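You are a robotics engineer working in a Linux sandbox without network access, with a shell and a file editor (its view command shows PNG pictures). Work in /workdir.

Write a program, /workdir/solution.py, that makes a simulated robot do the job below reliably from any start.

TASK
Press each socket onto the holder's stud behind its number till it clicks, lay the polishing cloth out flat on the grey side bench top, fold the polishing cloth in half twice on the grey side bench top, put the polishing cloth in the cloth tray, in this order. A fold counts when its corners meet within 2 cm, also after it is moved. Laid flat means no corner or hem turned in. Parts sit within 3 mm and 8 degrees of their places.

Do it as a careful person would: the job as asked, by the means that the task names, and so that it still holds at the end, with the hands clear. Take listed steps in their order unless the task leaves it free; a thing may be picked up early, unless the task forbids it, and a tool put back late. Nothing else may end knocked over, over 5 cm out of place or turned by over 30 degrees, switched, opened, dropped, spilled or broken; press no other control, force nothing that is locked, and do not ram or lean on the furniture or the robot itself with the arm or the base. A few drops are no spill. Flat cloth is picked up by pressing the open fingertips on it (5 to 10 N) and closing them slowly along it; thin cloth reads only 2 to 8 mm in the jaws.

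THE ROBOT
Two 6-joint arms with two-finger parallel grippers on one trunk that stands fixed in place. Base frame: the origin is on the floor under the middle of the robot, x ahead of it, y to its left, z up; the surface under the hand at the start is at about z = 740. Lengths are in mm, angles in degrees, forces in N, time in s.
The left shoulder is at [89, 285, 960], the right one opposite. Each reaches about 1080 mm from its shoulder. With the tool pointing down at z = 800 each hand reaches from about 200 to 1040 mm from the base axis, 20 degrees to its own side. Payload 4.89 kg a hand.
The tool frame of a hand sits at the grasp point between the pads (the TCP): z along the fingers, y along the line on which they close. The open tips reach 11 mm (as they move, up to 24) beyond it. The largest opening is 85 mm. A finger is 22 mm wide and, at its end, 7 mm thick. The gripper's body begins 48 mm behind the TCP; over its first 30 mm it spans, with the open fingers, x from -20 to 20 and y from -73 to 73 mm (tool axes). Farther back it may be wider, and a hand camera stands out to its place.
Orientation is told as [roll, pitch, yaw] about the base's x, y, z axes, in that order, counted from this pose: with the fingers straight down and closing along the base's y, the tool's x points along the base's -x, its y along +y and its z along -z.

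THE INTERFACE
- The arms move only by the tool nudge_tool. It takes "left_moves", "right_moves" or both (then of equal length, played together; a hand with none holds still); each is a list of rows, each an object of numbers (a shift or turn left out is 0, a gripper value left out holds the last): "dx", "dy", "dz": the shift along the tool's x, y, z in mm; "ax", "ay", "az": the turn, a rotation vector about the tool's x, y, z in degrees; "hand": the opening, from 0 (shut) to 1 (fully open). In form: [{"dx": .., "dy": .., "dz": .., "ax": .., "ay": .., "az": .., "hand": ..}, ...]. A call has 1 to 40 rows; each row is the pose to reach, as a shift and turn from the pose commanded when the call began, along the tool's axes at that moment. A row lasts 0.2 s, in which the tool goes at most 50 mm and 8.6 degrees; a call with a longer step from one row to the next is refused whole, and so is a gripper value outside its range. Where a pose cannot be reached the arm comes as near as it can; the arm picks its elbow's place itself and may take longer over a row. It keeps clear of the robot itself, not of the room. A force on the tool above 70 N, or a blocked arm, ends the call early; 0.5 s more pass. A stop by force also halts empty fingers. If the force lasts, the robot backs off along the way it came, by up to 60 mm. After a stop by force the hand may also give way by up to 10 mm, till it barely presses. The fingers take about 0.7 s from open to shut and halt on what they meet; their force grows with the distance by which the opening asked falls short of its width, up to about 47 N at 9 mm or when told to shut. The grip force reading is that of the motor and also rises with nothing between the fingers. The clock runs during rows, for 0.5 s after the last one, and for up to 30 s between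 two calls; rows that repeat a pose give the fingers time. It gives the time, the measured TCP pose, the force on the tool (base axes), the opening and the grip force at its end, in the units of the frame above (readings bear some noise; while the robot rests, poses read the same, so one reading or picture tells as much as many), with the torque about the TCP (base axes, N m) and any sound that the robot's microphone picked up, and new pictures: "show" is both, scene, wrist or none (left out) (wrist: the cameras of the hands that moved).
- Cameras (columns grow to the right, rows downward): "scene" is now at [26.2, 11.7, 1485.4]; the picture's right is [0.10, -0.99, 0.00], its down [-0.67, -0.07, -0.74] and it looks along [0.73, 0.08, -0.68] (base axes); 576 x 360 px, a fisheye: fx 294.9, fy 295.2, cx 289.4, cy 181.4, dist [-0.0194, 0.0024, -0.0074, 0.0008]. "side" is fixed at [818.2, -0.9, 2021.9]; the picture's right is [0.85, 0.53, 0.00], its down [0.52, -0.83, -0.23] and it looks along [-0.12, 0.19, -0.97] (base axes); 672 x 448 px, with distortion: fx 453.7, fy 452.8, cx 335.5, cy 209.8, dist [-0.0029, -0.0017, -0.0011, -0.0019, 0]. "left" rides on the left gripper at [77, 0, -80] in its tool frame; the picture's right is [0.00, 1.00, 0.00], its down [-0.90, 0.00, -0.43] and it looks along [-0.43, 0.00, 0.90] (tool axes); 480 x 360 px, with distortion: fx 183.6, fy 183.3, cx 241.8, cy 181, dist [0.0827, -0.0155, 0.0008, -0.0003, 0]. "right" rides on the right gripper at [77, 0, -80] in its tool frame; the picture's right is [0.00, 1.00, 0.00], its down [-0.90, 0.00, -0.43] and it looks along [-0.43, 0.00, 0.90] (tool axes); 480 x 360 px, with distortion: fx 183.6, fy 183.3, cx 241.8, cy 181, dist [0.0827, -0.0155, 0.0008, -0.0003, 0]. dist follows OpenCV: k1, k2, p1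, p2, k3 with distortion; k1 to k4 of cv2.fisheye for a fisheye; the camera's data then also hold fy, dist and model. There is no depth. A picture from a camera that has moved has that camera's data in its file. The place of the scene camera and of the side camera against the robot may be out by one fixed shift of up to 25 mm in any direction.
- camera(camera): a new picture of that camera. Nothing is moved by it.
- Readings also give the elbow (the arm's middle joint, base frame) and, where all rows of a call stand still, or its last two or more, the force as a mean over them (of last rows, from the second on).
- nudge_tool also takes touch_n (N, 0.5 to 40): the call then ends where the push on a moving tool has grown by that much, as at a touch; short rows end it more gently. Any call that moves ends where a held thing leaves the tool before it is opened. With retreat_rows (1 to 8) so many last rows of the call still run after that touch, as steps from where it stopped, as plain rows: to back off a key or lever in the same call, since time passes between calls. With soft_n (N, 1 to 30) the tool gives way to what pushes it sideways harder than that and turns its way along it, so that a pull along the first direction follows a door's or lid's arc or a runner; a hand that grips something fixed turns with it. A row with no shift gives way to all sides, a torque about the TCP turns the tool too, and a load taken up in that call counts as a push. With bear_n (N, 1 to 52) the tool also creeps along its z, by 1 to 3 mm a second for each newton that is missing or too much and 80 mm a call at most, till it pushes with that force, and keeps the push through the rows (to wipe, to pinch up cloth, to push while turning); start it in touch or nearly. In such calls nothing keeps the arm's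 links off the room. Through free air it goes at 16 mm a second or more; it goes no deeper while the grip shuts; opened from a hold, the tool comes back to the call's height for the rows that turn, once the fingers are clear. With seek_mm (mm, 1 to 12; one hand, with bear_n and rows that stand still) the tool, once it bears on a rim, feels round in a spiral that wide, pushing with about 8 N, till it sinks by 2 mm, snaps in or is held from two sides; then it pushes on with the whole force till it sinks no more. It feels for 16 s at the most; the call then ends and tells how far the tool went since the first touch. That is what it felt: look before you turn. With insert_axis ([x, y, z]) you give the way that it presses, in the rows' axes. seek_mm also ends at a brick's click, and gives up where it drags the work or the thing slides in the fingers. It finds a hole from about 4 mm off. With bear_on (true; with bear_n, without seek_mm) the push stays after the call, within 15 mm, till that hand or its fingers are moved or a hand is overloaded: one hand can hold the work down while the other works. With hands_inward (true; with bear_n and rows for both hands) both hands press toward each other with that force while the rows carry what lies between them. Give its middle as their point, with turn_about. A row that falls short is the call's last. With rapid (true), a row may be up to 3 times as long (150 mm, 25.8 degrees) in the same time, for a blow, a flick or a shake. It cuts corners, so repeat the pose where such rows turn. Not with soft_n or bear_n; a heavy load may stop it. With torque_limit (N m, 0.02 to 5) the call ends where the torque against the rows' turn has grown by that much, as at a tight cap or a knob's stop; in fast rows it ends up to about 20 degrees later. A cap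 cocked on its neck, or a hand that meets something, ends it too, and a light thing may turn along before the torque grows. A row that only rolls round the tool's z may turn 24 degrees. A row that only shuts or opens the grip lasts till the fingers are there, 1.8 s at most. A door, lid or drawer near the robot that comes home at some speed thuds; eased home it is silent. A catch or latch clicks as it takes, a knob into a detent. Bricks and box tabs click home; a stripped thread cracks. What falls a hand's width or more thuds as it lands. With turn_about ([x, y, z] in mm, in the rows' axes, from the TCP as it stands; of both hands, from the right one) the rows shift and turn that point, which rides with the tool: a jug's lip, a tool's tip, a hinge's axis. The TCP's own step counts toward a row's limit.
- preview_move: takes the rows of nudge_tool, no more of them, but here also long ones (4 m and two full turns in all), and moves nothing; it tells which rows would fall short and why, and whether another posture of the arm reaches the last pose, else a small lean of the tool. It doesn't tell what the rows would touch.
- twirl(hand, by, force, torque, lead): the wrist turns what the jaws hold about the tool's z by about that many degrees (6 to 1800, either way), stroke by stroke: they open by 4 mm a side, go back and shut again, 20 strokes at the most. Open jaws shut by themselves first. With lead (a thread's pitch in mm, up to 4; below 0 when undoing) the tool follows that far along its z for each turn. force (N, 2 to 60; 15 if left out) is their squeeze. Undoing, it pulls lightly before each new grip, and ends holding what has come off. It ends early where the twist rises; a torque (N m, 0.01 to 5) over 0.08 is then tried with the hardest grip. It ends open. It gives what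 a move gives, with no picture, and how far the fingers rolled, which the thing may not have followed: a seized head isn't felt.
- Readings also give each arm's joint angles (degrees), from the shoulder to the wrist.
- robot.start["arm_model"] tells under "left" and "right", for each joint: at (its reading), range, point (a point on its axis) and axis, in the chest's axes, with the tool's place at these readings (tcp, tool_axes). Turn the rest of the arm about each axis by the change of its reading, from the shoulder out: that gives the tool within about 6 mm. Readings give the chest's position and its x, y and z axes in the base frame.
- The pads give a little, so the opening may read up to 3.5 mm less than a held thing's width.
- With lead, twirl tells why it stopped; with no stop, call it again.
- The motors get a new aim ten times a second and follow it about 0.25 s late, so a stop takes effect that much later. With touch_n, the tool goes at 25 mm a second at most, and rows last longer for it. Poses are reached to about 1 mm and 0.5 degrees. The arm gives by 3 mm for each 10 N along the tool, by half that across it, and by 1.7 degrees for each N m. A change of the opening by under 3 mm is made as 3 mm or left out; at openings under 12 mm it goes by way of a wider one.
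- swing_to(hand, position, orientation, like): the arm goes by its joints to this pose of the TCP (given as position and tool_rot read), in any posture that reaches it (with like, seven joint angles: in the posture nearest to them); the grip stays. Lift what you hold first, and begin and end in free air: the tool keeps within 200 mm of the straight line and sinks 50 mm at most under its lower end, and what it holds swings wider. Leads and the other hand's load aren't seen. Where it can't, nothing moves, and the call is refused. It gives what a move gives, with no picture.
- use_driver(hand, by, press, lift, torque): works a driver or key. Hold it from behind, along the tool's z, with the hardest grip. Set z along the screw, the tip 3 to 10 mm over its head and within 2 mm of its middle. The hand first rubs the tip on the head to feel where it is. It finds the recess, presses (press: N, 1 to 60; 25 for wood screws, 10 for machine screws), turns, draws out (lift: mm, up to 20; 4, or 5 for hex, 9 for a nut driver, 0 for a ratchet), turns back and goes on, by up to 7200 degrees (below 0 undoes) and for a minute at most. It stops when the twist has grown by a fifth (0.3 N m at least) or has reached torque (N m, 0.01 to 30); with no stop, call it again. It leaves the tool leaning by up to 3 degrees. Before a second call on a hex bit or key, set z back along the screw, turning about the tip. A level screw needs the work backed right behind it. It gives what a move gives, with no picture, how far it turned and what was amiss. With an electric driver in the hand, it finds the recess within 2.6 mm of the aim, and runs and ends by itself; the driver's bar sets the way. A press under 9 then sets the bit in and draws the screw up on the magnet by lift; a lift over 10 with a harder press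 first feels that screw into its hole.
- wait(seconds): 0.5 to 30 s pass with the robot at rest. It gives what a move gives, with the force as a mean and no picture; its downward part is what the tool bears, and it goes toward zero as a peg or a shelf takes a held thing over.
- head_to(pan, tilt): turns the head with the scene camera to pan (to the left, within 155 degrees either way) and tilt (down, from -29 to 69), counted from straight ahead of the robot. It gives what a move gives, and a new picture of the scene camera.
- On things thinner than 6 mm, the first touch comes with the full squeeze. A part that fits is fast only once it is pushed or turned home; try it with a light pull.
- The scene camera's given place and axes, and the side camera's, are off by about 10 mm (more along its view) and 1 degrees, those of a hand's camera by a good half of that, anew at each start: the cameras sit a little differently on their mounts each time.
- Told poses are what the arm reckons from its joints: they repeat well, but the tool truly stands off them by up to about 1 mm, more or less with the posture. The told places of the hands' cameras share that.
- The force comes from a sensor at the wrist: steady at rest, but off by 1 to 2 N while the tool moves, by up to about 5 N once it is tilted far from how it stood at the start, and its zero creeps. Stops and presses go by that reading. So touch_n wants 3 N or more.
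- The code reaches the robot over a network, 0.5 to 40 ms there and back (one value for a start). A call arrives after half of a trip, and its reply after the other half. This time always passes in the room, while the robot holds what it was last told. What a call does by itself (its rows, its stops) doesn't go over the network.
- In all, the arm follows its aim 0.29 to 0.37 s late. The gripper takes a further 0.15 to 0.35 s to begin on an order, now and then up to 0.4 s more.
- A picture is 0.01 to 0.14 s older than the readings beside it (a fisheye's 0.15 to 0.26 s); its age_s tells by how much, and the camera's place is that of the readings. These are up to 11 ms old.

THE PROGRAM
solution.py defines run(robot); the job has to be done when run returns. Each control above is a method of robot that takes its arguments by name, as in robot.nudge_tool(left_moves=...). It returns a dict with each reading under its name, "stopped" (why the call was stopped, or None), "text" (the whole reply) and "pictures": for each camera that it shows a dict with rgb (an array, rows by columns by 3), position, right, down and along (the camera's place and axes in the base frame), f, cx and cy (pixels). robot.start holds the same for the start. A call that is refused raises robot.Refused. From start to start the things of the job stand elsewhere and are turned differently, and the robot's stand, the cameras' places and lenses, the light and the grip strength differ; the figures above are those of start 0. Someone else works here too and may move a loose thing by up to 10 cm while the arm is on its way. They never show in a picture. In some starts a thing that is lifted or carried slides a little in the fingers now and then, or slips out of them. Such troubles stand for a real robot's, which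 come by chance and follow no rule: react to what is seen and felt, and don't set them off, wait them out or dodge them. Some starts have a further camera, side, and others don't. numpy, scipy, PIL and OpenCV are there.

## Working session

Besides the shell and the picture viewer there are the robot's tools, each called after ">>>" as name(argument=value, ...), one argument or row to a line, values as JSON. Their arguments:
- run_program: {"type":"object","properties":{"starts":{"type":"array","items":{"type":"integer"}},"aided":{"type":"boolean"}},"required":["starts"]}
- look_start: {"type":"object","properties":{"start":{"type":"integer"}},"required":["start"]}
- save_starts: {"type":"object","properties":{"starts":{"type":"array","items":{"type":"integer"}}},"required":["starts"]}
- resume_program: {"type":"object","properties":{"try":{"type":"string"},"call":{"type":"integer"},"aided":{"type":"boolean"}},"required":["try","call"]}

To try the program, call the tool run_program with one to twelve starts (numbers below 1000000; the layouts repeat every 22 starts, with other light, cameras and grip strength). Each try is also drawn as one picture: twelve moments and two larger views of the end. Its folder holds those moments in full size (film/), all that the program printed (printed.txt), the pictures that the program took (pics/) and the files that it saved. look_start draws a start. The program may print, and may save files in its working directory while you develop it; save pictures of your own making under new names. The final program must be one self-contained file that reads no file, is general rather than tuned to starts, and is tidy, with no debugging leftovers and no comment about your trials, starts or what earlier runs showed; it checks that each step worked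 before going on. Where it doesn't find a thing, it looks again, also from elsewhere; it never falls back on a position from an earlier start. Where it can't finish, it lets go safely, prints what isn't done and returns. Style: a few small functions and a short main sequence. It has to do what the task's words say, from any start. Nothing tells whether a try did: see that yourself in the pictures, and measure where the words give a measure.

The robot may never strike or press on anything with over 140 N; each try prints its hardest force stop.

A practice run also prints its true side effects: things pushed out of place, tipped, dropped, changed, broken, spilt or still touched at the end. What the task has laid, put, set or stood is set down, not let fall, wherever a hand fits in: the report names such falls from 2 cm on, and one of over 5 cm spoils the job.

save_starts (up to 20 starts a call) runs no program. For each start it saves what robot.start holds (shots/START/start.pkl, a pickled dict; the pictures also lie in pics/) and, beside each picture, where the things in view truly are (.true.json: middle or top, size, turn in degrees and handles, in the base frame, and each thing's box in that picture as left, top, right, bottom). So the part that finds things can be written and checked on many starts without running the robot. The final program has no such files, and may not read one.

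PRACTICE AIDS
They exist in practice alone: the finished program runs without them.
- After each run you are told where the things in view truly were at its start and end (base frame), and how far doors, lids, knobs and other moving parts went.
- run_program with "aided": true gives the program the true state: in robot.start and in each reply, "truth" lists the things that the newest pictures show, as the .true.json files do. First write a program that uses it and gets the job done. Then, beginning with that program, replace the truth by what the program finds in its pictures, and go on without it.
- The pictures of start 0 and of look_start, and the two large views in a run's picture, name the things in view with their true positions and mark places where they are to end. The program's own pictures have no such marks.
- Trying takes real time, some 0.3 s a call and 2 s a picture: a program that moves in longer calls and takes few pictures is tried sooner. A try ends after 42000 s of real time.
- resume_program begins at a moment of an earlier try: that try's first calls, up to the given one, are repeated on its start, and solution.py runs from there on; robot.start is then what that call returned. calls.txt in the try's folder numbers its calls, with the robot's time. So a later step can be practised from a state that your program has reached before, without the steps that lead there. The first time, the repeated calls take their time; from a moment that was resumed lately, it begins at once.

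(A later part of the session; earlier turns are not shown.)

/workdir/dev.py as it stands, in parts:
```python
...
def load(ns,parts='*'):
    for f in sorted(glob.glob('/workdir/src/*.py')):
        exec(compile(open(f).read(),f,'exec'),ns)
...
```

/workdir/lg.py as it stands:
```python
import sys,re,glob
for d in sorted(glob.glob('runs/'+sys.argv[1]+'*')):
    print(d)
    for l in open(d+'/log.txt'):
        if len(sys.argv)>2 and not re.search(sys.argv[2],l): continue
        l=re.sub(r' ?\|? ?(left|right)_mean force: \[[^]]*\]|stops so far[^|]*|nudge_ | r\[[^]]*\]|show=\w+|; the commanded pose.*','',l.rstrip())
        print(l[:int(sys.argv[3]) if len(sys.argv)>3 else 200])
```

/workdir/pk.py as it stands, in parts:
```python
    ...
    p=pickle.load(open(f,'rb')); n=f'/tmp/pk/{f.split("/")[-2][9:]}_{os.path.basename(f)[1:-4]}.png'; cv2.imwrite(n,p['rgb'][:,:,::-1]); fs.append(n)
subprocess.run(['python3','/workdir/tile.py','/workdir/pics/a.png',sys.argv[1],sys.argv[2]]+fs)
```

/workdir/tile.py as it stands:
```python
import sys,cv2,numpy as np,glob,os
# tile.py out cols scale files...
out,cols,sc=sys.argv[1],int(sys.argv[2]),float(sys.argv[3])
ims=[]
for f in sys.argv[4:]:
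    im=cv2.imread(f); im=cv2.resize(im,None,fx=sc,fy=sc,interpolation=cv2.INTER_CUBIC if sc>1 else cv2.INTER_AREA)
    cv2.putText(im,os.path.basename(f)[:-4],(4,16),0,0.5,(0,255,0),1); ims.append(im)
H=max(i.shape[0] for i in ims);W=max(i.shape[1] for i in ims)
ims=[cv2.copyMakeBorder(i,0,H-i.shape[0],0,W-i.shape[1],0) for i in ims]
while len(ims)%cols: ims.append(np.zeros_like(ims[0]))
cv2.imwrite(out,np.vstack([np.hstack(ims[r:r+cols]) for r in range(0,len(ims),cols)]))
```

```bash
cd /workdir; ls runs | tail -3; python3 lg.py 00[89]
```

```text
007_start6
008_start4
009_start4
runs/008_start4
#1  t=127.2 (3s) L[612.5,215.7,861.8] F[0.3,-0.1,0.2] g35.9/0 R[597.8,-95.9,862.5] F[0.5,-0.3,0.0] g35.9/0
#2  t=128.9 (3s) L[613.4,215.6,765.8] F[-0.3,0.5,-0.1] g35.9/0 R[597.6,-96.2,766.3] F[-0.2,0.0,0.3] g35.9/0
#3  t=130.8 (8s) L[613.6,215.4,763.3] F[-1.7,-0.3,6.6] g35.9/1 R[598.0,-96.0,764.4] F[-1.2,-0.2,7.4] g36.3/1 bear_n=8 
    CLOTH [[603, 226, 741], [857, 178, 742], [844, -124, 757], [587, -107, 741]] 0.9 761.0
#4  t=137.6 (52s) L[614.3,213.0,764.8] F[1.2,-5.8,8.3] g2.7/10 R[599.2,-94.0,765.7] F[0.7,5.5,8.3] g2.7/8 bear_n=8 
    CLOTH [[611, 209, 741], [847, 181, 742], [834, -122, 756], [598, -91, 741]] 0.9 760.0
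#5  t=139.1 (12s) L[612.1,214.4,799.0] F[-0.5,-9.0,-0.4] g2.3/8 R[596.7,-96.4,798.8] F[0.7,9.5,-0.5] g3.1/9 
    CLOTH [[609, 210, 775], [835, 183, 742], [824, -120, 755], [595, -94, 774]] 0.8 786.0
#6  t=143.8 (29s) L[495.4,187.0,1055.6] F[-0.6,-20.5,0.1] g2.0/37 R[494.9,-121.9,1055.4] F[0.4,20.9,0.3] g2.3/37 
    CLOTH [[487, 186, 1037], [534, 180, 744], [544, -128, 742], [491, -120, 1028]] 0.2 1042.0
#7  t=149.8 (38s) L[894.0,186.9,777.5] F[-1.7,-37.5,1.0] g2.0/36 R[895.2,-120.1,778.7] F[1.1,38.0,-0.2] g3.9/37 
    CLOTH [[881, 198, 758], [621, 186, 741], [620, -146, 743], [890, -121, 751]] 0.8 764.0
#8  t=151.3 (10s) L[899.0,210.2,775.2] F[-0.1,0.9,0.2] g39.8/0 R[898.5,-143.0,775.4] F[-0.1,0.0,0.2] g40.2/0 
    CLOTH [[868, 214, 758], [624, 187, 741], [655, -142, 742], [853, 26, 776]] 0.8 776.0
#9  t=152.5 (6s) L[896.2,193.0,861.8] F[0.6,0.4,0.0] g39.8/0 R[896.5,-128.0,861.4] F[0.2,0.0,-0.2] g40.2/0
#10 look_at_cloth t=155.4 (4s) L[717.1,39.8,1119.6] F[0.5,-0.1,0.1] g85.0/0 R[625.5,-288.9,1040.9] F[0.1,0.5,0.1] g84.6/0
#11 camera look_at_cloth t=None (1s) camera=left
    CLOTH [[867, 214, 764], [624, 187, 741], [655, -142, 742], [853, 26, 776]] 0.8 776.0
runs/009_start4
#1  t=127.1 (2s) L[610.7,213.2,861.9] F[0.0,0.0,0.7] g33.9/0 R[595.8,-94.3,862.9] F[0.1,-0.2,0.1] g33.9/0
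#2  t=128.5 (2s) L[610.8,213.4,765.5] F[-0.2,0.4,-0.2] g33.9/0 R[595.5,-94.1,766.5] F[0.0,0.0,0.5] g33.9/0
#3  t=130.4 (9s) L[610.8,213.2,763.6] F[-1.2,-0.1,7.4] g33.9/0 R[595.6,-93.9,765.1] F[-1.7,-0.1,7.2] g34.3/1 bear_n=8 
    CLOTH [[603, 226, 741], [857, 178, 742], [844, -124, 757], [587, -107, 741]] 0.9 761.0
#4  t=137.4 (50s) L[611.6,209.8,766.1] F[0.6,-8.9,7.8] g2.0/37 R[596.0,-91.5,766.0] F[-0.2,5.7,8.6] g3.1/8 bear_n=8 
    CLOTH [[598, 210, 748], [854, 178, 742], [844, -126, 756], [589, -90, 741]] 0.8 760.0
#5  t=138.7 (10s) L[608.7,212.2,799.6] F[-0.2,-12.7,0.0] g1.6/37 R[595.7,-92.7,799.5] F[0.5,12.8,0.0] g3.5/10 
    CLOTH [[595, 212, 782], [844, 182, 742], [836, -121, 755], [588, -91, 774]] 0.8 791.0
#6  t=143.4 (29s) L[495.2,185.7,1055.5] F[0.3,-11.6,0.3] g1.6/36 R[497.5,-118.6,1055.9] F[-0.1,12.4,0.1] g3.5/10 
    CLOTH [[481, 185, 1038], [542, 173, 754], [547, -141, 752], [491, -117, 1030]] 0.2 1047.0
#7  t=149.4 (36s) L[894.2,186.3,773.2] F[-0.1,-14.1,-0.2] g1.6/37 R[893.9,-120.0,771.2] F[-0.5,14.9,0.8] g3.9/11 
    CLOTH [[880, 186, 756], [628, 174, 741], [640, -158, 744], [888, -118, 745]] 0.8 765.0
#8  t=150.9 (17s) L[895.0,193.1,771.4] F[0.2,0.0,-0.1] g39.8/0 R[896.6,-128.9,775.2] F[0.3,0.3,0.1] g40.2/0 
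    CLOTH [[880, 181, 759], [629, 174, 741], [641, -158, 743], [889, -120, 742]] 0.8 761.0
#9  t=152.2 (5s) L[895.6,188.1,861.1] F[0.4,0.2,-0.4] g39.8/0 R[895.7,-123.8,861.1] F[0.2,0.3,-0.4] g40.2/0
#10 look_at_cloth t=154.8 (2s) L[715.9,38.5,1119.0] F[-0.8,0.5,0.3] g84.6/0 R[624.4,-291.2,1038.8] F[0.4,0.6,-0.1] g85.0/0
#11 camera look_at_cloth t=None (1s) camera=left
    CLOTH [[892, 181, 771], [629, 174, 741], [641, -158, 743], [889, -120, 742]] 0.8 771.0
```

```bash
cd /workdir; cat > crop.py <<'E'
import sys,pickle,cv2,numpy as np,os
# crop.py cols scale x0 y0 x1 y1 files
cols,sc=int(sys.argv[1]),float(sys.argv[2]); x0,y0,x1,y1=map(int,sys.argv[3:7]); ims=[]
for f in sys.argv[7:]:
    p=pickle.load(open(f,'rb')); im=cv2.resize(p['rgb'][y0:y1,x0:x1,::-1],None,fx=sc,fy=sc,interpolation=cv2.INTER_CUBIC)
    cv2.putText(im,f.split('/')[-2][:3]+f.split('/')[-2][9:].rjust(4,'_')+' '+os.path.basename(f)[1:6],(3,14),0,0.5,(0,0,255),1); ims.append(im)
while len(ims)%cols: ims.append(np.zeros_like(ims[0]))
cv2.imwrite('/workdir/pics/a.png',np.vstack([np.hstack(ims[r:r+cols]) for r in range(0,len(ims),cols)]))
E
python3 crop.py 6 1.8 160 140 320 290 runs/008_start4/p00[3-8]_right.pkl runs/009_start4/p00[3-8]_left.pkl runs/009_start4/p00[3-8]_right.pkl
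```

```text
(no output)
```

View /workdir/pics/a.png

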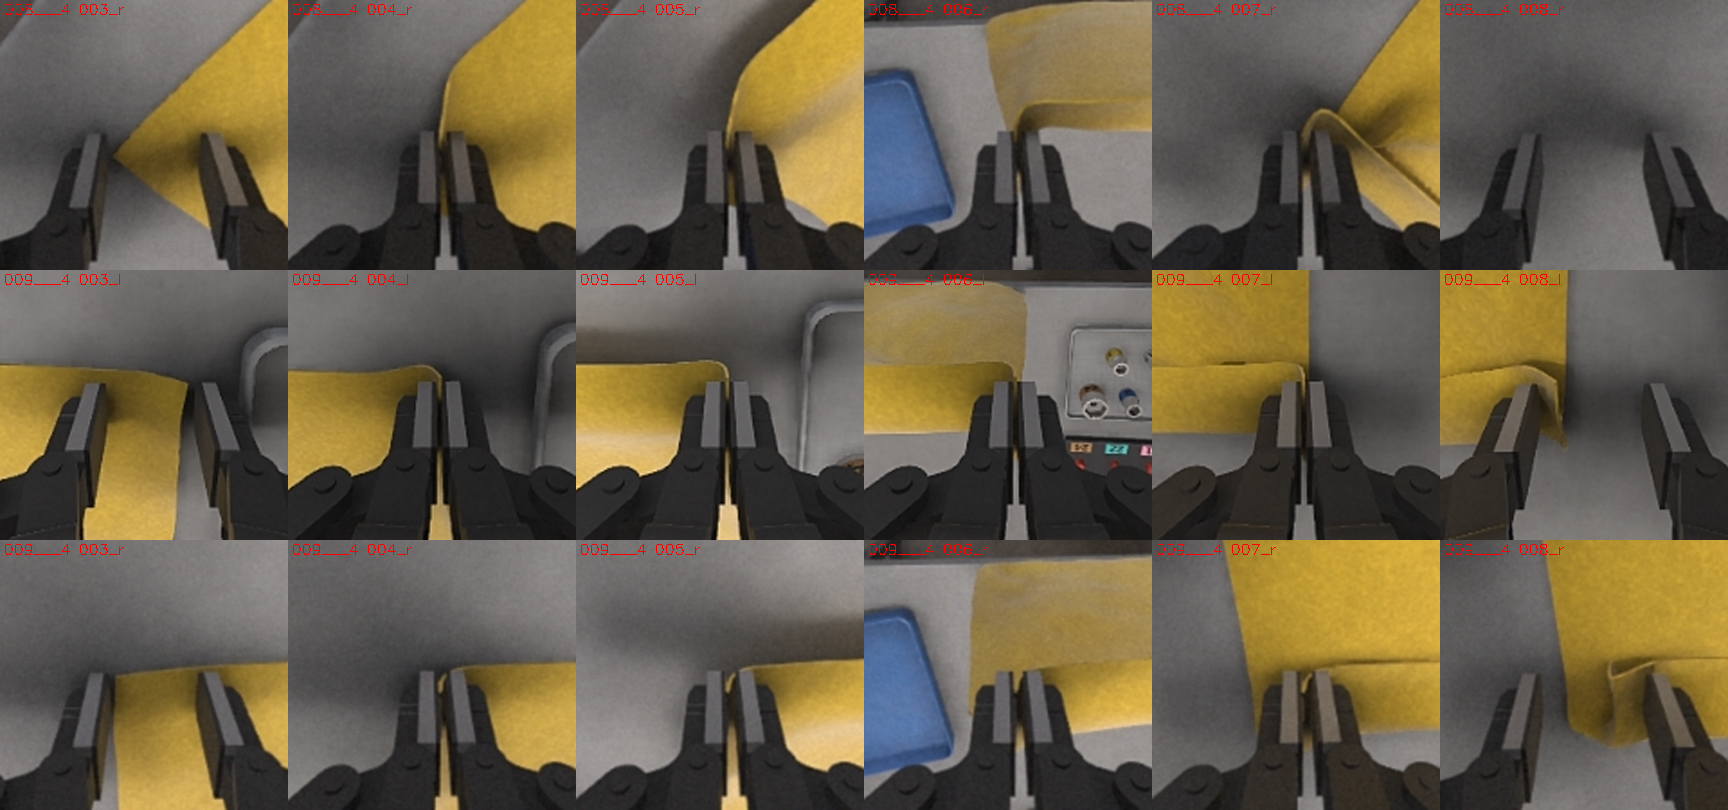

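```bash
cd /workdir && ls && ls runs && cat src/a_motion.py src/b_view.py
```

```text
__pycache__
base.py
crop.py
dev.py
lg.py
looks.py
mont.py
pics
pk.py
runs
shots
solution.py
src
start0
summ.py
t1.py
tile.py
003_start16
004_start4
005_start4
006_start114
006_start26
006_start4
006_start48
006_start70
006_start92
007_start0
007_start12
007_start4
007_start6
008_start4
009_start4
"""Presses the sockets onto their studs, then spreads, folds and stows the polishing cloth.

Lengths are in mm, angles in degrees, places in the robot's base frame.
"""
import itertools
import math

import cv2
import numpy as np
from scipy import ndimage, optimize
from scipy.spatial.transform import Rotation

HANDS = ("left", "right")
OPEN = 85.0


class Trouble(Exception):
    """A step cannot be finished."""


# ---------------------------------------------------------------- geometry

def unit(v):
    return np.asarray(v, float) / np.linalg.norm(v)


def heading(degrees):
    return np.array([math.cos(math.radians(degrees)), math.sin(math.radians(degrees))])


def bearing(v):
    return math.degrees(math.atan2(v[1], v[0]))


def wrap(degrees, period=360.0):
    return (degrees + period / 2) % period - period / 2


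def across(v):
    return np.array([-v[1], v[0]])


def at(xy, z):
    return np.array([xy[0], xy[1], z], float)


def turn(axis, degrees):
    return Rotation.from_rotvec(unit(axis) * degrees, degrees=True).as_matrix()


def tool(yaw=0.0, pitch=0.0, roll=0.0):
    """Axes of a hand; without pitch and roll the fingers point straight down."""
    return Rotation.from_euler("xyz", [roll, pitch, yaw], degrees=True).as_matrix() @ np.diag([-1.0, 1.0, -1.0])


def between(a, b):
    """Rotation vector that turns axes a into axes b, told in a."""
    return Rotation.from_matrix(a.T @ b).as_rotvec(degrees=True)


def tip_reach(gap):
    """How far the fingertips stand beyond the grasp point at this opening."""
    return float(np.interp(gap, [15, 30, 45, 60, 85], [23.7, 23.0, 21.3, 18.3, 10.5]))


# ---------------------------------------------------------------- motion

class Arms:
    """Moves the hands to poses in the base frame and keeps the newest readings."""

    def __init__(self, robot):
        self.robot = robot
        self.reading = robot.start
        self.aim = {hand: self.pose(hand) for hand in HANDS}

    def pose(self, hand):
        roll, pitch, yaw = self.reading[hand + "_tool_rot"]
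        return np.array(self.reading[hand + "_position"], float), tool(yaw, pitch, roll)

    def gap(self, hand):
        return self.reading[hand + "_finger_gap"]

    def force(self, hand):
        return np.array(self.reading[hand + "_contact_force"], float)

    def move(self, hand, place=None, axes=None, gap=None, **options):
        return self.go([{hand: (place, axes, gap)}], **options)

    def go(self, legs, step=45.0, hold=0, **options):
        """Plays legs of {hand: (place, axes, gap)}, where None keeps what was. True if all arrived."""
        track = self._track(legs, step)
        track += track[-1:] * hold
        for first in range(0, len(track), 40):
            part = track[first:first + 40]
            moves = {hand + "_moves": [self._row(hand, *poses[hand]) for poses in part] for hand in part[0]}
            self.reading = self.robot.nudge_tool(**moves, **options)
            arrived = not self.reading["stopped"]
            for hand, (place, axes, _) in part[-1].items():
                here = self.pose(hand)
                short = np.linalg.norm(here[0] - place) > 6 or np.linalg.norm(between(here[1], axes)) > 4
                self.aim[hand] = here if short or self.reading["stopped"] or "bear_n" in options else (place, axes)
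                arrived = arrived and (not short or "bear_n" in options)
            if not arrived:
                return False
        return True

    def _track(self, legs, step):
        now = {hand: self.aim[hand] for hand in HANDS if any(hand in leg for leg in legs)}
        track = []
        for leg in legs:
            moves = {}
            for hand, (start, axes) in now.items():
                place, end_axes, gap = leg.get(hand, (None, None, None))
                moves[hand] = (np.zeros(3) if place is None else np.asarray(place, float) - start,
                               np.zeros(3) if end_axes is None else between(axes, end_axes), gap)
            rows = max(1, *(math.ceil(max(np.linalg.norm(shift) / step, np.linalg.norm(spin) / 8))
                            for shift, spin, _ in moves.values()))
            for share in np.arange(1, rows + 1) / rows:
                track.append({hand: (now[hand][0] + share * shift,
                                     now[hand][1] @ Rotation.from_rotvec(share * spin, degrees=True).as_matrix(), gap)
                              for hand, (shift, spin, gap) in moves.items()})
            now = {hand: poses[:2] for hand, poses in track[-1].items()}
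        return track

    def _row(self, hand, place, axes, gap):
        start, start_axes = self.aim[hand]
        numbers = [*start_axes.T @ (place - start), *between(start_axes, axes)]
        row = dict(zip(("dx", "dy", "dz", "ax", "ay", "az"), map(float, numbers)))
        if gap is not None:
            row["hand"] = float(np.clip(gap / OPEN, 0, 1))
        return row


# ---------------------------------------------------------------- pictures

class View:
    """A picture with its camera; mount is a correction (shift, turn) in the camera's own axes."""

    def __init__(self, picture, mount=np.zeros(6)):
        self.picture = picture
        self.rgb = np.asarray(picture["rgb"], np.float32)
        self.remount(mount)

    def remount(self, mount):
        told = np.column_stack([self.picture[name] for name in ("right", "down", "along")])
        self.place = np.asarray(self.picture["position"], float) + told @ mount[:3]
        self.axes = told @ Rotation.from_rotvec(mount[3:], degrees=True).as_matrix()
        return self

    def project(self, points):
        """Pixels of points in the base frame; what the lens cannot show goes off the picture."""
        x, y, z = np.moveaxis((np.asarray(points, float) - self.place) @ self.axes, -1, 0)
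        hidden = z < 0.45 * np.hypot(x, y) + 1e-6
        z = np.where(hidden, 1e6, z)
        x, y = x / z, y / z
        r2 = x * x + y * y
        k = self.picture["dist"]
        if self.picture["model"] == "fisheye":
            r = np.sqrt(r2) + 1e-9
            angle = np.arctan(r)
            scale = angle * np.polyval([k[3], k[2], k[1], k[0], 1], angle ** 2) / r
            x, y = x * scale, y * scale
        else:
            hidden = hidden | (r2 > 3.2)
            scale = np.polyval([k[4], k[1], k[0], 1], r2)
            x, y = (x * scale + 2 * k[2] * x * y + k[3] * (r2 + 2 * x * x),
                    y * scale + 2 * k[3] * x * y + k[2] * (r2 + 2 * y * y))
        pixels = np.stack([self.picture["f"] * x + self.picture["cx"], self.picture["fy"] * y + self.picture["cy"]], -1)
        pixels[hidden] = -100
        return pixels

    def sample(self, points, layer=None):
        """The picture, or a layer of its size, at these points; NaN off the picture."""
        pixels = self.project(points).astype(np.float32)
        grid = pixels.reshape(pixels.shape[0], -1, 2)
        values = cv2.remap(self.rgb if layer is None else layer, grid, None, cv2.INTER_LINEAR,
                           borderMode=cv2.BORDER_CONSTANT, borderValue=(np.nan,) * 3)
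        return values.reshape(pixels.shape[:-1] + values.shape[2:])


class Chart:
    """A level grid of points: rows run along x, columns along y."""

    def __init__(self, middle, half, z, cell):
        self.cell = cell
        self.origin = np.asarray(middle[:2], float) - half
        xs, ys = (self.origin[i] + np.arange(0, 2 * np.broadcast_to(half, 2)[i], cell) for i in range(2))
        self.points = np.stack(np.broadcast_arrays(xs[:, None], ys[None, :], float(z)), -1)

    def xy(self, pixels):
        """Places of (column, row) pixels."""
        return self.origin + np.asarray(pixels, float)[..., ::-1] * self.cell

    def pixels(self, xy):
        return ((np.asarray(xy, float)[..., :2] - self.origin) / self.cell)[..., ::-1]
```

```bash
cd /workdir && cat src/f_cloth.py dev.py solution.py lg.py looks.py pk.py crop.py
```

```text
# ---------------------------------------------------------------- seeing the cloth

SIDE = 335.0


def yellowness(rgb):
    r, g, b = np.moveaxis(rgb, -1, 0)
    return (np.minimum(r, 1.3 * g) - b) / (r + g + b + 20)


class Outline:
    """The cloth's outline on the bench, one point a millimetre, anticlockwise."""

    def __init__(self, chart, mask):
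        contour = max(cv2.findContours(mask, cv2.RETR_EXTERNAL, cv2.CHAIN_APPROX_NONE)[0], key=cv2.contourArea)
        ring = ndimage.gaussian_filter1d(chart.xy(contour[:, 0]), 1.5, axis=0, mode="wrap")
        if cv2.contourArea(ring.astype(np.float32), True) < 0:
            ring = ring[::-1]
        ring = np.vstack([ring, ring[:1]])
        run = np.concatenate([[0], np.cumsum(np.linalg.norm(np.diff(ring, axis=0), axis=1))])
        self.ring = np.column_stack([np.interp(np.arange(run[-1]), run, ring[:, i]) for i in range(2)])
        self.area = cv2.contourArea(self.ring.astype(np.float32))
        self.middle = self.ring.mean(0)

    def tips(self, reach=22, widest=135):
        """Pointed places of the outline as (index, angle, outward direction)."""
        ahead, back = (np.roll(self.ring, shift, 0) - self.ring for shift in (-reach, reach))
        start = np.degrees(np.arctan2(ahead[:, 1], ahead[:, 0]))
        angle = (np.degrees(np.arctan2(back[:, 1], back[:, 0])) - start) % 360
        sharpest = ndimage.minimum_filter1d(angle, 2 * reach + 1, mode="wrap")
        return [(i, angle[i], -heading(start[i] + angle[i] / 2)) for i in np.flatnonzero((angle == sharpest) & (angle < widest))]

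    def stretch(self, first, last):
        """The outline from one index on to another."""
        return np.roll(self.ring, -first, 0)[:(last - first) % len(self.ring) + 1]


def cloth_outline(view, middle, z):
    chart = Chart(middle, 380, z, 1.0)
    shade = yellowness(view.sample(chart.points))
    mask = cv2.morphologyEx((np.nan_to_num(shade) > 0.17).astype(np.uint8), cv2.MORPH_OPEN, np.ones((3, 3), np.uint8))
    return Outline(chart, mask)


def look_at_cloth(arms, bench):
    middle = bench.spread
    arms.go([{"left": (at(middle + [-8, 0], bench.z + 380), tool(), OPEN),
              "right": (at(middle + [-100, -330], bench.z + 300), tool(30), OPEN)}], hold=1)
    view = View(arms.robot.camera(camera="left")["pictures"]["left"])
    return cloth_outline(view, middle, bench.z + 1)


# ---------------------------------------------------------------- handling the cloth

def pinch(arms, bench, grips, gap=50.0, lean=3.0, press=8.0):
    """Pinches at {hand: (spot, outward)}, closing along outward with the outer finger a little lower."""
    axes = {}
    for hand, (spot, outward) in grips.items():
        home = -45 if hand == "left" else 45
        yaw = home + wrap(bearing(outward) - 90 - home, 180)
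        axes[hand] = turn(at(across(outward), 0), lean) @ tool(yaw)
    def poses(height, opening):
        return {hand: (at(spot, bench.z + height) - axes[hand][:, 2] * tip_reach(gap), axes[hand], opening) for hand, (spot, _) in grips.items()}
    arms.go([poses(110, gap)])
    arms.go([poses(8, gap)], step=30)
    arms.go([{hand: (None, None, gap) for hand in grips}], hold=5, bear_n=press)
    arms.go([{hand: (None, None, opening) for hand in grips} for opening in [*np.linspace(gap, 0, 6)[1:], 0]], bear_n=press)
    arms.go([{hand: (arms.aim[hand][0] + [0, 0, 50], None, 0) for hand in grips}], step=15, hold=1, show="wrist")
    return {hand: arms.gap(hand) > 0.5 for hand in grips}


def hold_out(arms, bench):
    """Lifts the cloth by both hands, lines them up along y and draws it taut. Gives the span."""
    left, right = (arms.aim[hand][0][:2] for hand in HANDS)
    span = np.linalg.norm(left - right) - 10
    swing = 90 - bearing(left - right)
    start = {hand: arms.aim[hand][1] for hand in HANDS}
    legs = []
    for share in np.linspace(0, 1, 5):
        middle = (left + right) / 2 * (1 - share) + (bench.spread + [-60, 0]) * share
        half = heading(90 - swing * (1 - share)) * span / 2
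        z = bench.z + 250 + 120 * share
        legs.append({hand: (at(middle + side * half, z), turn([0, 0, 1], swing * share) @ start[hand], 0) for hand, side in zip(HANDS, (1, -1))})
    arms.go(legs, step=35, hold=1)
    arms.go([{hand: (at(middle + [0, side * 215], z), None, 0) for hand, side in zip(HANDS, (1, -1))}], step=2.5, touch_n=3, show="scene")
    return arms.pose("left")[0][1] - arms.pose("right")[0][1]


def lay_down(arms, bench, span):
    """Draws the hanging cloth over the bench's front edge and lets it go."""
    def poses(x, height, gap=0):
        return {hand: ([bench.front + x, bench.spread[1] + side * span / 2, bench.z + height + tip_reach(0)], None, gap) for hand, side in zip(HANDS, (1, -1))}
    arms.go([poses(-40, 330), poses(-40, 250)], step=30, hold=2, show="scene")
    arms.go([poses(50, 240), poses(260, 35), poses(320, 5)], step=20, show="both")
    arms.go([poses(320, 5, 50)], hold=1)
    arms.go([poses(320, 100, 50)], step=30)

import os,re,time,pickle,glob,json,sys,traceback
import numpy as np, cv2
def load(ns,parts='*'):
    for f in sorted(glob.glob('/workdir/src/*.py')):
        exec(compile(open(f).read(),f,'exec'),ns)
def start_no(): return int(re.search(r'start(\d+)',os.getcwd()).group(1))
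LOG=None
def log(*a):
    global LOG
    if LOG is None: LOG=open('log.txt','a',buffering=1)
    print(*[np.round(x,1).tolist() if isinstance(x,(np.ndarray,float)) else x for x in a],file=LOG)
KNOWN=re.compile(r"^(time|(left|right)_(position|tool_rot|contact_force|moment|finger_gap|grasp_force|joint angles|elbow)|chest|head pan|(left|right) joints allow|taken|(left|right)_mean force)")
class Spy:
    def __init__(s,robot): s.r=robot; s.start=robot.start; s.Refused=robot.Refused; s.n=0; s.truth=robot.start.get('truth'); s.pics=[]
    def __getattr__(s,name):
        def call(**kw):
            t=time.time(); r=getattr(s.r,name)(**kw); s.n+=1
            who=[f.name for f in traceback.extract_stack()[:-1] if '/src/' in f.filename and f.name not in('go','move')][-1:]
            line=f"#{s.n} {name[:6]} {''.join(who)} t={r.get('time')} ({time.time()-t:.0f}s)"
            for h in ('left','right'):
                if h+'_moves' in kw:
                    line+=f" {h[0].upper()}{np.round(r[h+'_position'],1).tolist()} r{np.round(r[h+'_tool_rot']).astype(int).tolist()} F{r[h+'_contact_force']} g{r[h+'_finger_gap']}/{r[h+'_grasp_force']:.0f}".replace(', ',',')
            line+=''.join(f' {k}={v}' for k,v in kw.items() if not k.endswith('moves'))
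            line+=' '+' | '.join(l[:230] for l in r['text'].split('\n') if l and not KNOWN.match(l))
            log(line)
            if r.get('pictures'):
                s.truth=r.get('truth',s.truth)
                if s.truth:
                    c=[t for t in s.truth if t['name']=='polishing cloth']
                    if c and getattr(s.r,'x',1) and s.__dict__.get('lastc')!=c[0]['own_corners']:
                        s.lastc=c[0]['own_corners']; log('    CLOTH',np.array(c[0]['own_corners']).astype(int).tolist(),c[0]['lies_open'],c[0]['top_z'])
                for c,p in r['pictures'].items():
                    pickle.dump(dict(p,truth=r.get('truth'),reading={k:v for k,v in r.items() if k not in('pictures','truth','text')}),open(f'p{s.n:03d}_{c}.pkl','wb'))
            return r
        return call
    def thing(s,name): return [t for t in s.truth if t['name']==name][0]
class AidedBench:
    def __init__(s,spy):
        b=np.array(spy.thing('grey side bench top')['top']); s.z=740.; s.front=b[0]-327.5; s.left=b[1]+150; s.right=b[1]-540
        s.spread=np.array([s.front+190,s.left-205])
def aided_tray(ns,arms,spy,bench):
    t=spy.thing('cloth tray inside'); c=np.array(t['top'][:2]); n=ns['heading'](-90+ns['wrap'](t['yaw']+90,90))
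    R=ns['tool'](ns['wrap'](ns['bearing'](n)+90,180)); p=c+n*115; at=ns['at']; q=p+[0,bench.right+125-c[1]]
    arms.go([{'right':(at(p,860),R,35)},{'right':(at(p,783),R,35)}])
    arms.move('right',gap=0,show='wrist')
    arms.move('right',at(q,784),step=20)
    arms.move('right',gap=35); arms.move('right',at(q,880))
def run_no(): return int(os.path.basename(os.getcwd())[:3])
def snap(spy,name='left'):
    return spy.camera(camera=name)
import sys; sys.path.insert(0,'/workdir')
import dev; dev.load(globals())
from dev import log
def tipgo(arms,legs,**kw):
    return arms.go([{h:(np.asarray(p)-R[:,2]*tip_reach(g),R,g) for h,(p,R,g) in leg.items()} for leg in legs],**kw)
def run(robot):
    robot=dev.Spy(robot); arms=Arms(robot); bench=dev.AidedBench(robot)
    C=np.array(robot.thing('polishing cloth')['own_corners'])[:,:2]
    v=dev.run_no()-8
    # mode, gap, outer pad beyond, x inset, closing steps
    mode,gap,out,inset,n,rel=[('diag',36,2,0,3,14),('side',34,3,8,3,14),('side',24,3,6,2,14),('front',26,3,12,2,14)][v]
    e=unit(C[0]-C[3]); d=-across(e)
    G={}
    for h,c,s in (('left',C[0],1),('right',C[3],-1)):
        o={'diag':unit(s*e-d),'side':s*e,'front':-d}[mode]
        spot=c-o*(gap/2-out)+{'diag':0*d,'side':d*inset,'front':-s*e*inset}[mode]
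        home={'diag':s*45,'side':0,'front':-s*90}[mode]
        G[h]=(spot,turn(at(across(o),0),3)@tool(home+wrap(bearing(o)-90-home,180)))
    P=lambda z,g:{h:(at(p,740+z),R,g) for h,(p,R) in G.items()}
    tipgo(arms,[P(100,gap)]); tipgo(arms,[P(4,gap)],step=30)
    arms.go([{h:(None,None,gap) for h in G}],hold=5,bear_n=8,show='wrist')
    arms.go([{h:(None,None,g) for h in G} for g in np.linspace(gap,0,n+1)[1:]],bear_n=8,show='wrist')
    tipgo(arms,[P(40,0)],step=15,show='wrist')
    if min(arms.gap(h) for h in HANDS)<0.4: return
    span=np.linalg.norm(G['left'][0]-G['right'][0])+gap-2*out-25
    sw=90-bearing(e)
    Q=lambda x,z,yaw,g=0:{h:([bench.front+x,33+s*span/2,740+z],turn([0,0,1],sw-s*yaw*(mode=='diag'))@G[h][1],g) for h,s in zip(HANDS,(1,-1))}
    tipgo(arms,[Q(130,200,20),Q(100,350,45),Q(-40,350,45),Q(-40,295,45)],step=30,hold=1,show='both')
    tipgo(arms,[Q(50,285,45),Q(300,45,90),Q(360,rel,90)],step=20,show='both')
    tipgo(arms,[Q(360,rel,90,40)],show='wrist')
    tipgo(arms,[Q(360,100,90,40)])
    look_at_cloth(arms,bench)
import sys,re,glob
for d in sorted(glob.glob('runs/'+sys.argv[1]+'*')):
    print(d)
    for l in open(d+'/log.txt'):
        if len(sys.argv)>2 and not re.search(sys.argv[2],l): continue
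        l=re.sub(r' ?\|? ?(left|right)_mean force: \[[^]]*\]|stops so far[^|]*|nudge_ | r\[[^]]*\]|show=\w+|; the commanded pose.*','',l.rstrip())
        print(l[:int(sys.argv[3]) if len(sys.argv)>3 else 200])
import dev,sys,cv2,numpy as np,glob,pickle,re
dev.load(globals())
# looks.py runprefix : rectified high looks of the left camera
rows=[]
for d in sorted(glob.glob(f'runs/{sys.argv[1]}*')):
    ims=[]
    for f in sorted(glob.glob(d+'/p*_left.pkl')):
        p=pickle.load(open(f,'rb'))
        if p['position'][2]<1150 or 'time' in p['reading']: continue
        v=View(p); ch=Chart(v.place[:2]+[85,0],250,741,float(sys.argv[2]) if len(sys.argv)>2 else 1.6)
        im=np.nan_to_num(v.sample(ch.points))[:,:,::-1].clip(0,255).astype(np.uint8).copy()
        for t in p['truth'] or []:
            if t['name']=='polishing cloth':
                for i,c in enumerate(t['own_corners']):
                    q=ch.pixels(c).astype(int); cv2.circle(im,tuple(map(int,q)),2,(0,0,255),-1); cv2.putText(im,str(i),(int(q[0])+3,int(q[1])),0,0.4,(255,0,0),1)
        cv2.putText(im,d[5:]+' '+f.split('/')[-1][1:4],(3,12),0,0.4,(0,255,0),1); ims.append(im)
    if ims: rows.append(ims)
n=max(map(len,rows)); z=np.zeros_like(rows[0][0])
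if n<=3 and len(rows)>3:
    rows=[r+[z]*(n-len(r)) for r in rows]; k=6//n; rows=[sum(rows[i:i+k],[]) for i in range(0,len(rows),k)]; n*=k
cv2.imwrite('pics/a.png',np.vstack([np.hstack(r+[z]*(n-len(r))) for r in rows]))
import sys,pickle,cv2,numpy as np,subprocess,os
fs=[]
os.makedirs('/tmp/pk',exist_ok=True)
for k,f in enumerate(sys.argv[3:]):
    p=pickle.load(open(f,'rb')); n=f'/tmp/pk/{f.split("/")[-2][9:]}_{os.path.basename(f)[1:-4]}.png'; cv2.imwrite(n,p['rgb'][:,:,::-1]); fs.append(n)
subprocess.run(['python3','/workdir/tile.py','/workdir/pics/a.png',sys.argv[1],sys.argv[2]]+fs)
import sys,pickle,cv2,numpy as np,os
# crop.py cols scale x0 y0 x1 y1 files
cols,sc=int(sys.argv[1]),float(sys.argv[2]); x0,y0,x1,y1=map(int,sys.argv[3:7]); ims=[]
for f in sys.argv[7:]:
    p=pickle.load(open(f,'rb')); im=cv2.resize(p['rgb'][y0:y1,x0:x1,::-1],None,fx=sc,fy=sc,interpolation=cv2.INTER_CUBIC)
    cv2.putText(im,f.split('/')[-2][:3]+f.split('/')[-2][9:].rjust(4,'_')+' '+os.path.basename(f)[1:6],(3,14),0,0.5,(0,0,255),1); ims.append(im)
while len(ims)%cols: ims.append(np.zeros_like(ims[0]))
cv2.imwrite('/workdir/pics/a.png',np.vstack([np.hstack(ims[r:r+cols]) for r in range(0,len(ims),cols)]))
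```

View /workdir/start0/pics/000_scene.png

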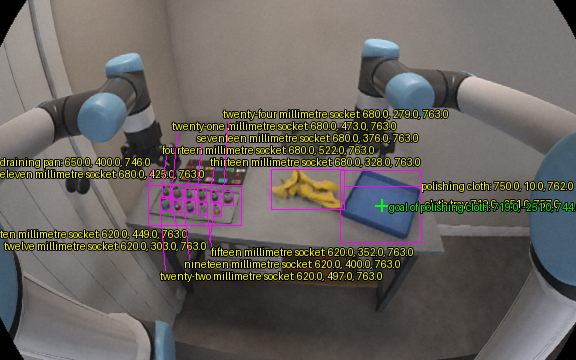

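```bash
cd /workdir && ls shots/16/pics runs/003_start16 runs/003_start16/pics && cat shots/16/pics/*scene.true.json | head -c 6000
```

```text
runs/003_start16:
calls.txt
film
film.png
keep.pkl
pics
printed.txt
solution.py

runs/003_start16/pics:
000_left.json
000_left.png
000_right.json
000_right.png
000_scene.json
000_scene.png
000_side.json
000_side.png
001_left.json
001_left.png
002_left.json
002_left.png
003_left.json
003_left.png
005_left.json
005_left.png
006_left.json
006_left.png
008_left.json
008_left.png
009_left.json
009_left.png
010_left.json
010_left.png
011_left.json
011_left.png
012_left.json
012_left.png
013_left.json
013_left.png
015_left.json
015_left.png
016_left.json
016_left.png
017_left.json
017_left.png
018_left.json
018_left.png
019_left.json
019_left.png

shots/16/pics:
000_left.json
000_left.png
000_left.true.json
000_right.json
000_right.png
000_right.true.json
000_scene.json
000_scene.png
000_scene.true.json
000_side.json
000_side.png
000_side.true.json
{"time_s": 0.0, "things": [{"name": "ten millimetre socket", "centre": [570.0, 499.0, 763.0], "size": [22.0, 22.0, 38.0], "yaw": -90.0, "tilt": 0, "foot_top_z": [744.0, 782.0], "box": [196, 165, 203, 175]}, {"name": "eleven millimetre socket", "centre": [630.0, 475.0, 763.0], "size": [22.0, 22.0, 38.0], "yaw": -53.0, "tilt": 0, "foot_top_z": [744.0, 782.0], "box": [209, 153, 216, 165]}, {"name": "twelve millimetre socket", "centre": [570.0, 354.0, 763.0], "size": [22.0, 22.0, 38.0], "yaw": -16.0, "tilt": 0, "foot_top_z": [744.0, 782.0], "box": [234, 171, 241, 183]}, {"name": "thirteen millimetre socket", "centre": [630.0, 378.0, 763.0], "size": [22.0, 22.0, 38.0], "yaw": 21.0, "tilt": 0, "foot_top_z": [744.0, 782.0], "box": [233, 156, 241, 168]}, {"name": "fourteen millimetre socket", "centre":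 [630.0, 572.0, 763.0], "size": [22.0, 22.0, 38.0], "yaw": 58.0, "tilt": 0, "foot_top_z": [744.0, 782.0], "box": [185, 150, 194, 161]}, {"name": "fifteen millimetre socket", "centre": [570.0, 402.0, 763.0], "size": [22.0, 22.0, 38.0], "yaw": 95.0, "tilt": 0, "foot_top_z": [744.0, 782.0], "box": [220, 168, 228, 180]}, {"name": "seventeen millimetre socket", "centre": [630.0, 426.0, 763.0], "size": [24.0, 24.0, 38.0], "yaw": 132.0, "tilt": 0, "foot_top_z": [744.0, 782.0], "box": [220, 154, 228, 167]}, {"name": "nineteen millimetre socket", "centre": [560.0, 446.0, 757.0], "size": [26.0, 26.0, 38.0], "yaw": -75.0, "tilt": 90, "foot_top_z": [744.0, 770.0], "box": [206, 171, 218, 179]}, {"name": "twenty-one millimetre socket", "centre": [630.0, 523.0, 763.0], "size": [29.0, 29.0, 38.0], "yaw": -154.0, "tilt": 0, "foot_top_z": [744.0, 782.0], "box": [195, 151, 206, 163]}, {"name": "twenty-two millimetre socket", "centre": [570.0, 548.0, 763.0], "size": [30.0, 30.0, 38.0], "yaw": -117.0, "tilt": 0, "foot_top_z": [744.0, 782.0], "box": [182, 161, 192, 174]}, {"name": "twenty-four millimetre socket", "centre": [630.0, 329.0, 763.0], "size": [32.0, 32.0, 38.0], "yaw": -80.0, "tilt": 0, "foot_top_z": [744.0, 782.0], "box": [245, 158, 255, 172]}, {"name": "polishing cloth", "centre": [698.0, 61.0, 762.0], "corners": [[702.0, -52.0, 756.0], [731.0, 161.0, 769.0], [699.0, 196.0, 752.0], [625.0, -48.0, 759.0]], "top_z": 817.0, "own_corners": [[709.0, 188.0, 741.0], [690.0, 68.0, 741.0], [638.0, -51.0, 749.0], [656.0, -25.0, 756.0]], "lies_open": 0.18, "box": [292, 142, 365, 188]}, {"name": "grey side bench top", "top": [813.0, 145.0, 740.0], "size": [1080.0, 655.0], "yaw": -90.0}, {"name": "cloth tray inside", "top": [680.0, -194.0, 744.0], "size": [225.0, 225.0], "yaw": -110.0}, {"name":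 "draining pan", "centre": [600.0, 450.0, 746.0], "size": [310.0, 140.0, 12.0], "yaw": -90.0, "tilt": 0, "foot_top_z": [740.0, 752.0], "box": [172, 148, 263, 192]}, {"name": "socket holder", "centre": [770.0, 425.0, 751.0], "size": [252.0, 124.0, 22.0], "yaw": -90.0, "tilt": 0, "foot_top_z": [740.0, 762.0], "box": [203, 122, 275, 156]}]}
```

```bash
cd /workdir && cat runs/003_start16/solution.py | head -60; cat runs/003_start16/calls.txt | cut -c1-150; python3 tile.py pics/a.png 4 0.8 runs/003_start16/pics/0{01,02,03,05,06,08,09,10,11,12,13,15,16,17,18,19}_left.png
```

```text
import sys,os
sys.path.insert(0,'/workdir')
from base import *
def run(robot):
    print(os.getcwd(), [m for m in dir(robot) if not m.startswith('_')])
    b=Bot(robot)
    T={t['name']:t for t in robot.start['truth']}
    pan=np.array(T['draining pan']['centre'])
    hol=pan+[170,-25,0]
    keep=[]
    def shot(h):
        r=robot.camera(camera=h); keep.append(r); 
    for c,z,yaw in ((hol,900,0),(hol,830,0),(hol,830,60),(hol,830,-60),(pan,900,0),(pan+[0,-50,0],830,0),(pan+[0,50,0],830,0),(pan+[-60,0,0],830,0)):
        r=b.move('left',[c[0],c[1],z],rot(yaw),show='wrist'); keep.append(r)
    print(r['text']); print(r.keys())
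    shot('left'); print(keep[-1].keys(), keep[-1]['text'])
    pickle.dump(keep,open('keep.pkl','wb'))
    s=np.array(T['twelve millimetre socket']['centre'])
    b.move('left',[s[0],s[1],830],rot(0),gap=36,show='wrist')
    b.move('left',[s[0],s[1],775],rot(0),show='wrist')
    b.move('left',gap=0,show='wrist')
    b.move('left',[s[0],s[1],850],rot(0),show='wrist')
    b.move('left',[s[0],s[1],776],rot(0),show='wrist')
    b.move('left',gap=36,show='wrist')
    b.move('left',[s[0],s[1],900],rot(0),show='wrist')
1 2.0 s nudge_tool
2 3.0 s nudge_tool
3 5.2 s nudge_tool
4 9.1 s nudge_tool
5 11.3 s nudge_tool
6 12.3 s nudge_tool
7 13.5 s nudge_tool
8 14.6 s nudge_tool
9 14.6 s camera
10 15.8 s nudge_tool
11 16.9 s nudge_tool
12 18.3 s nudge_tool
13 19.3 s nudge_tool
14 20.3 s nudge_tool
15 21.6 s nudge_tool
16 22.8 s nudge_tool
```

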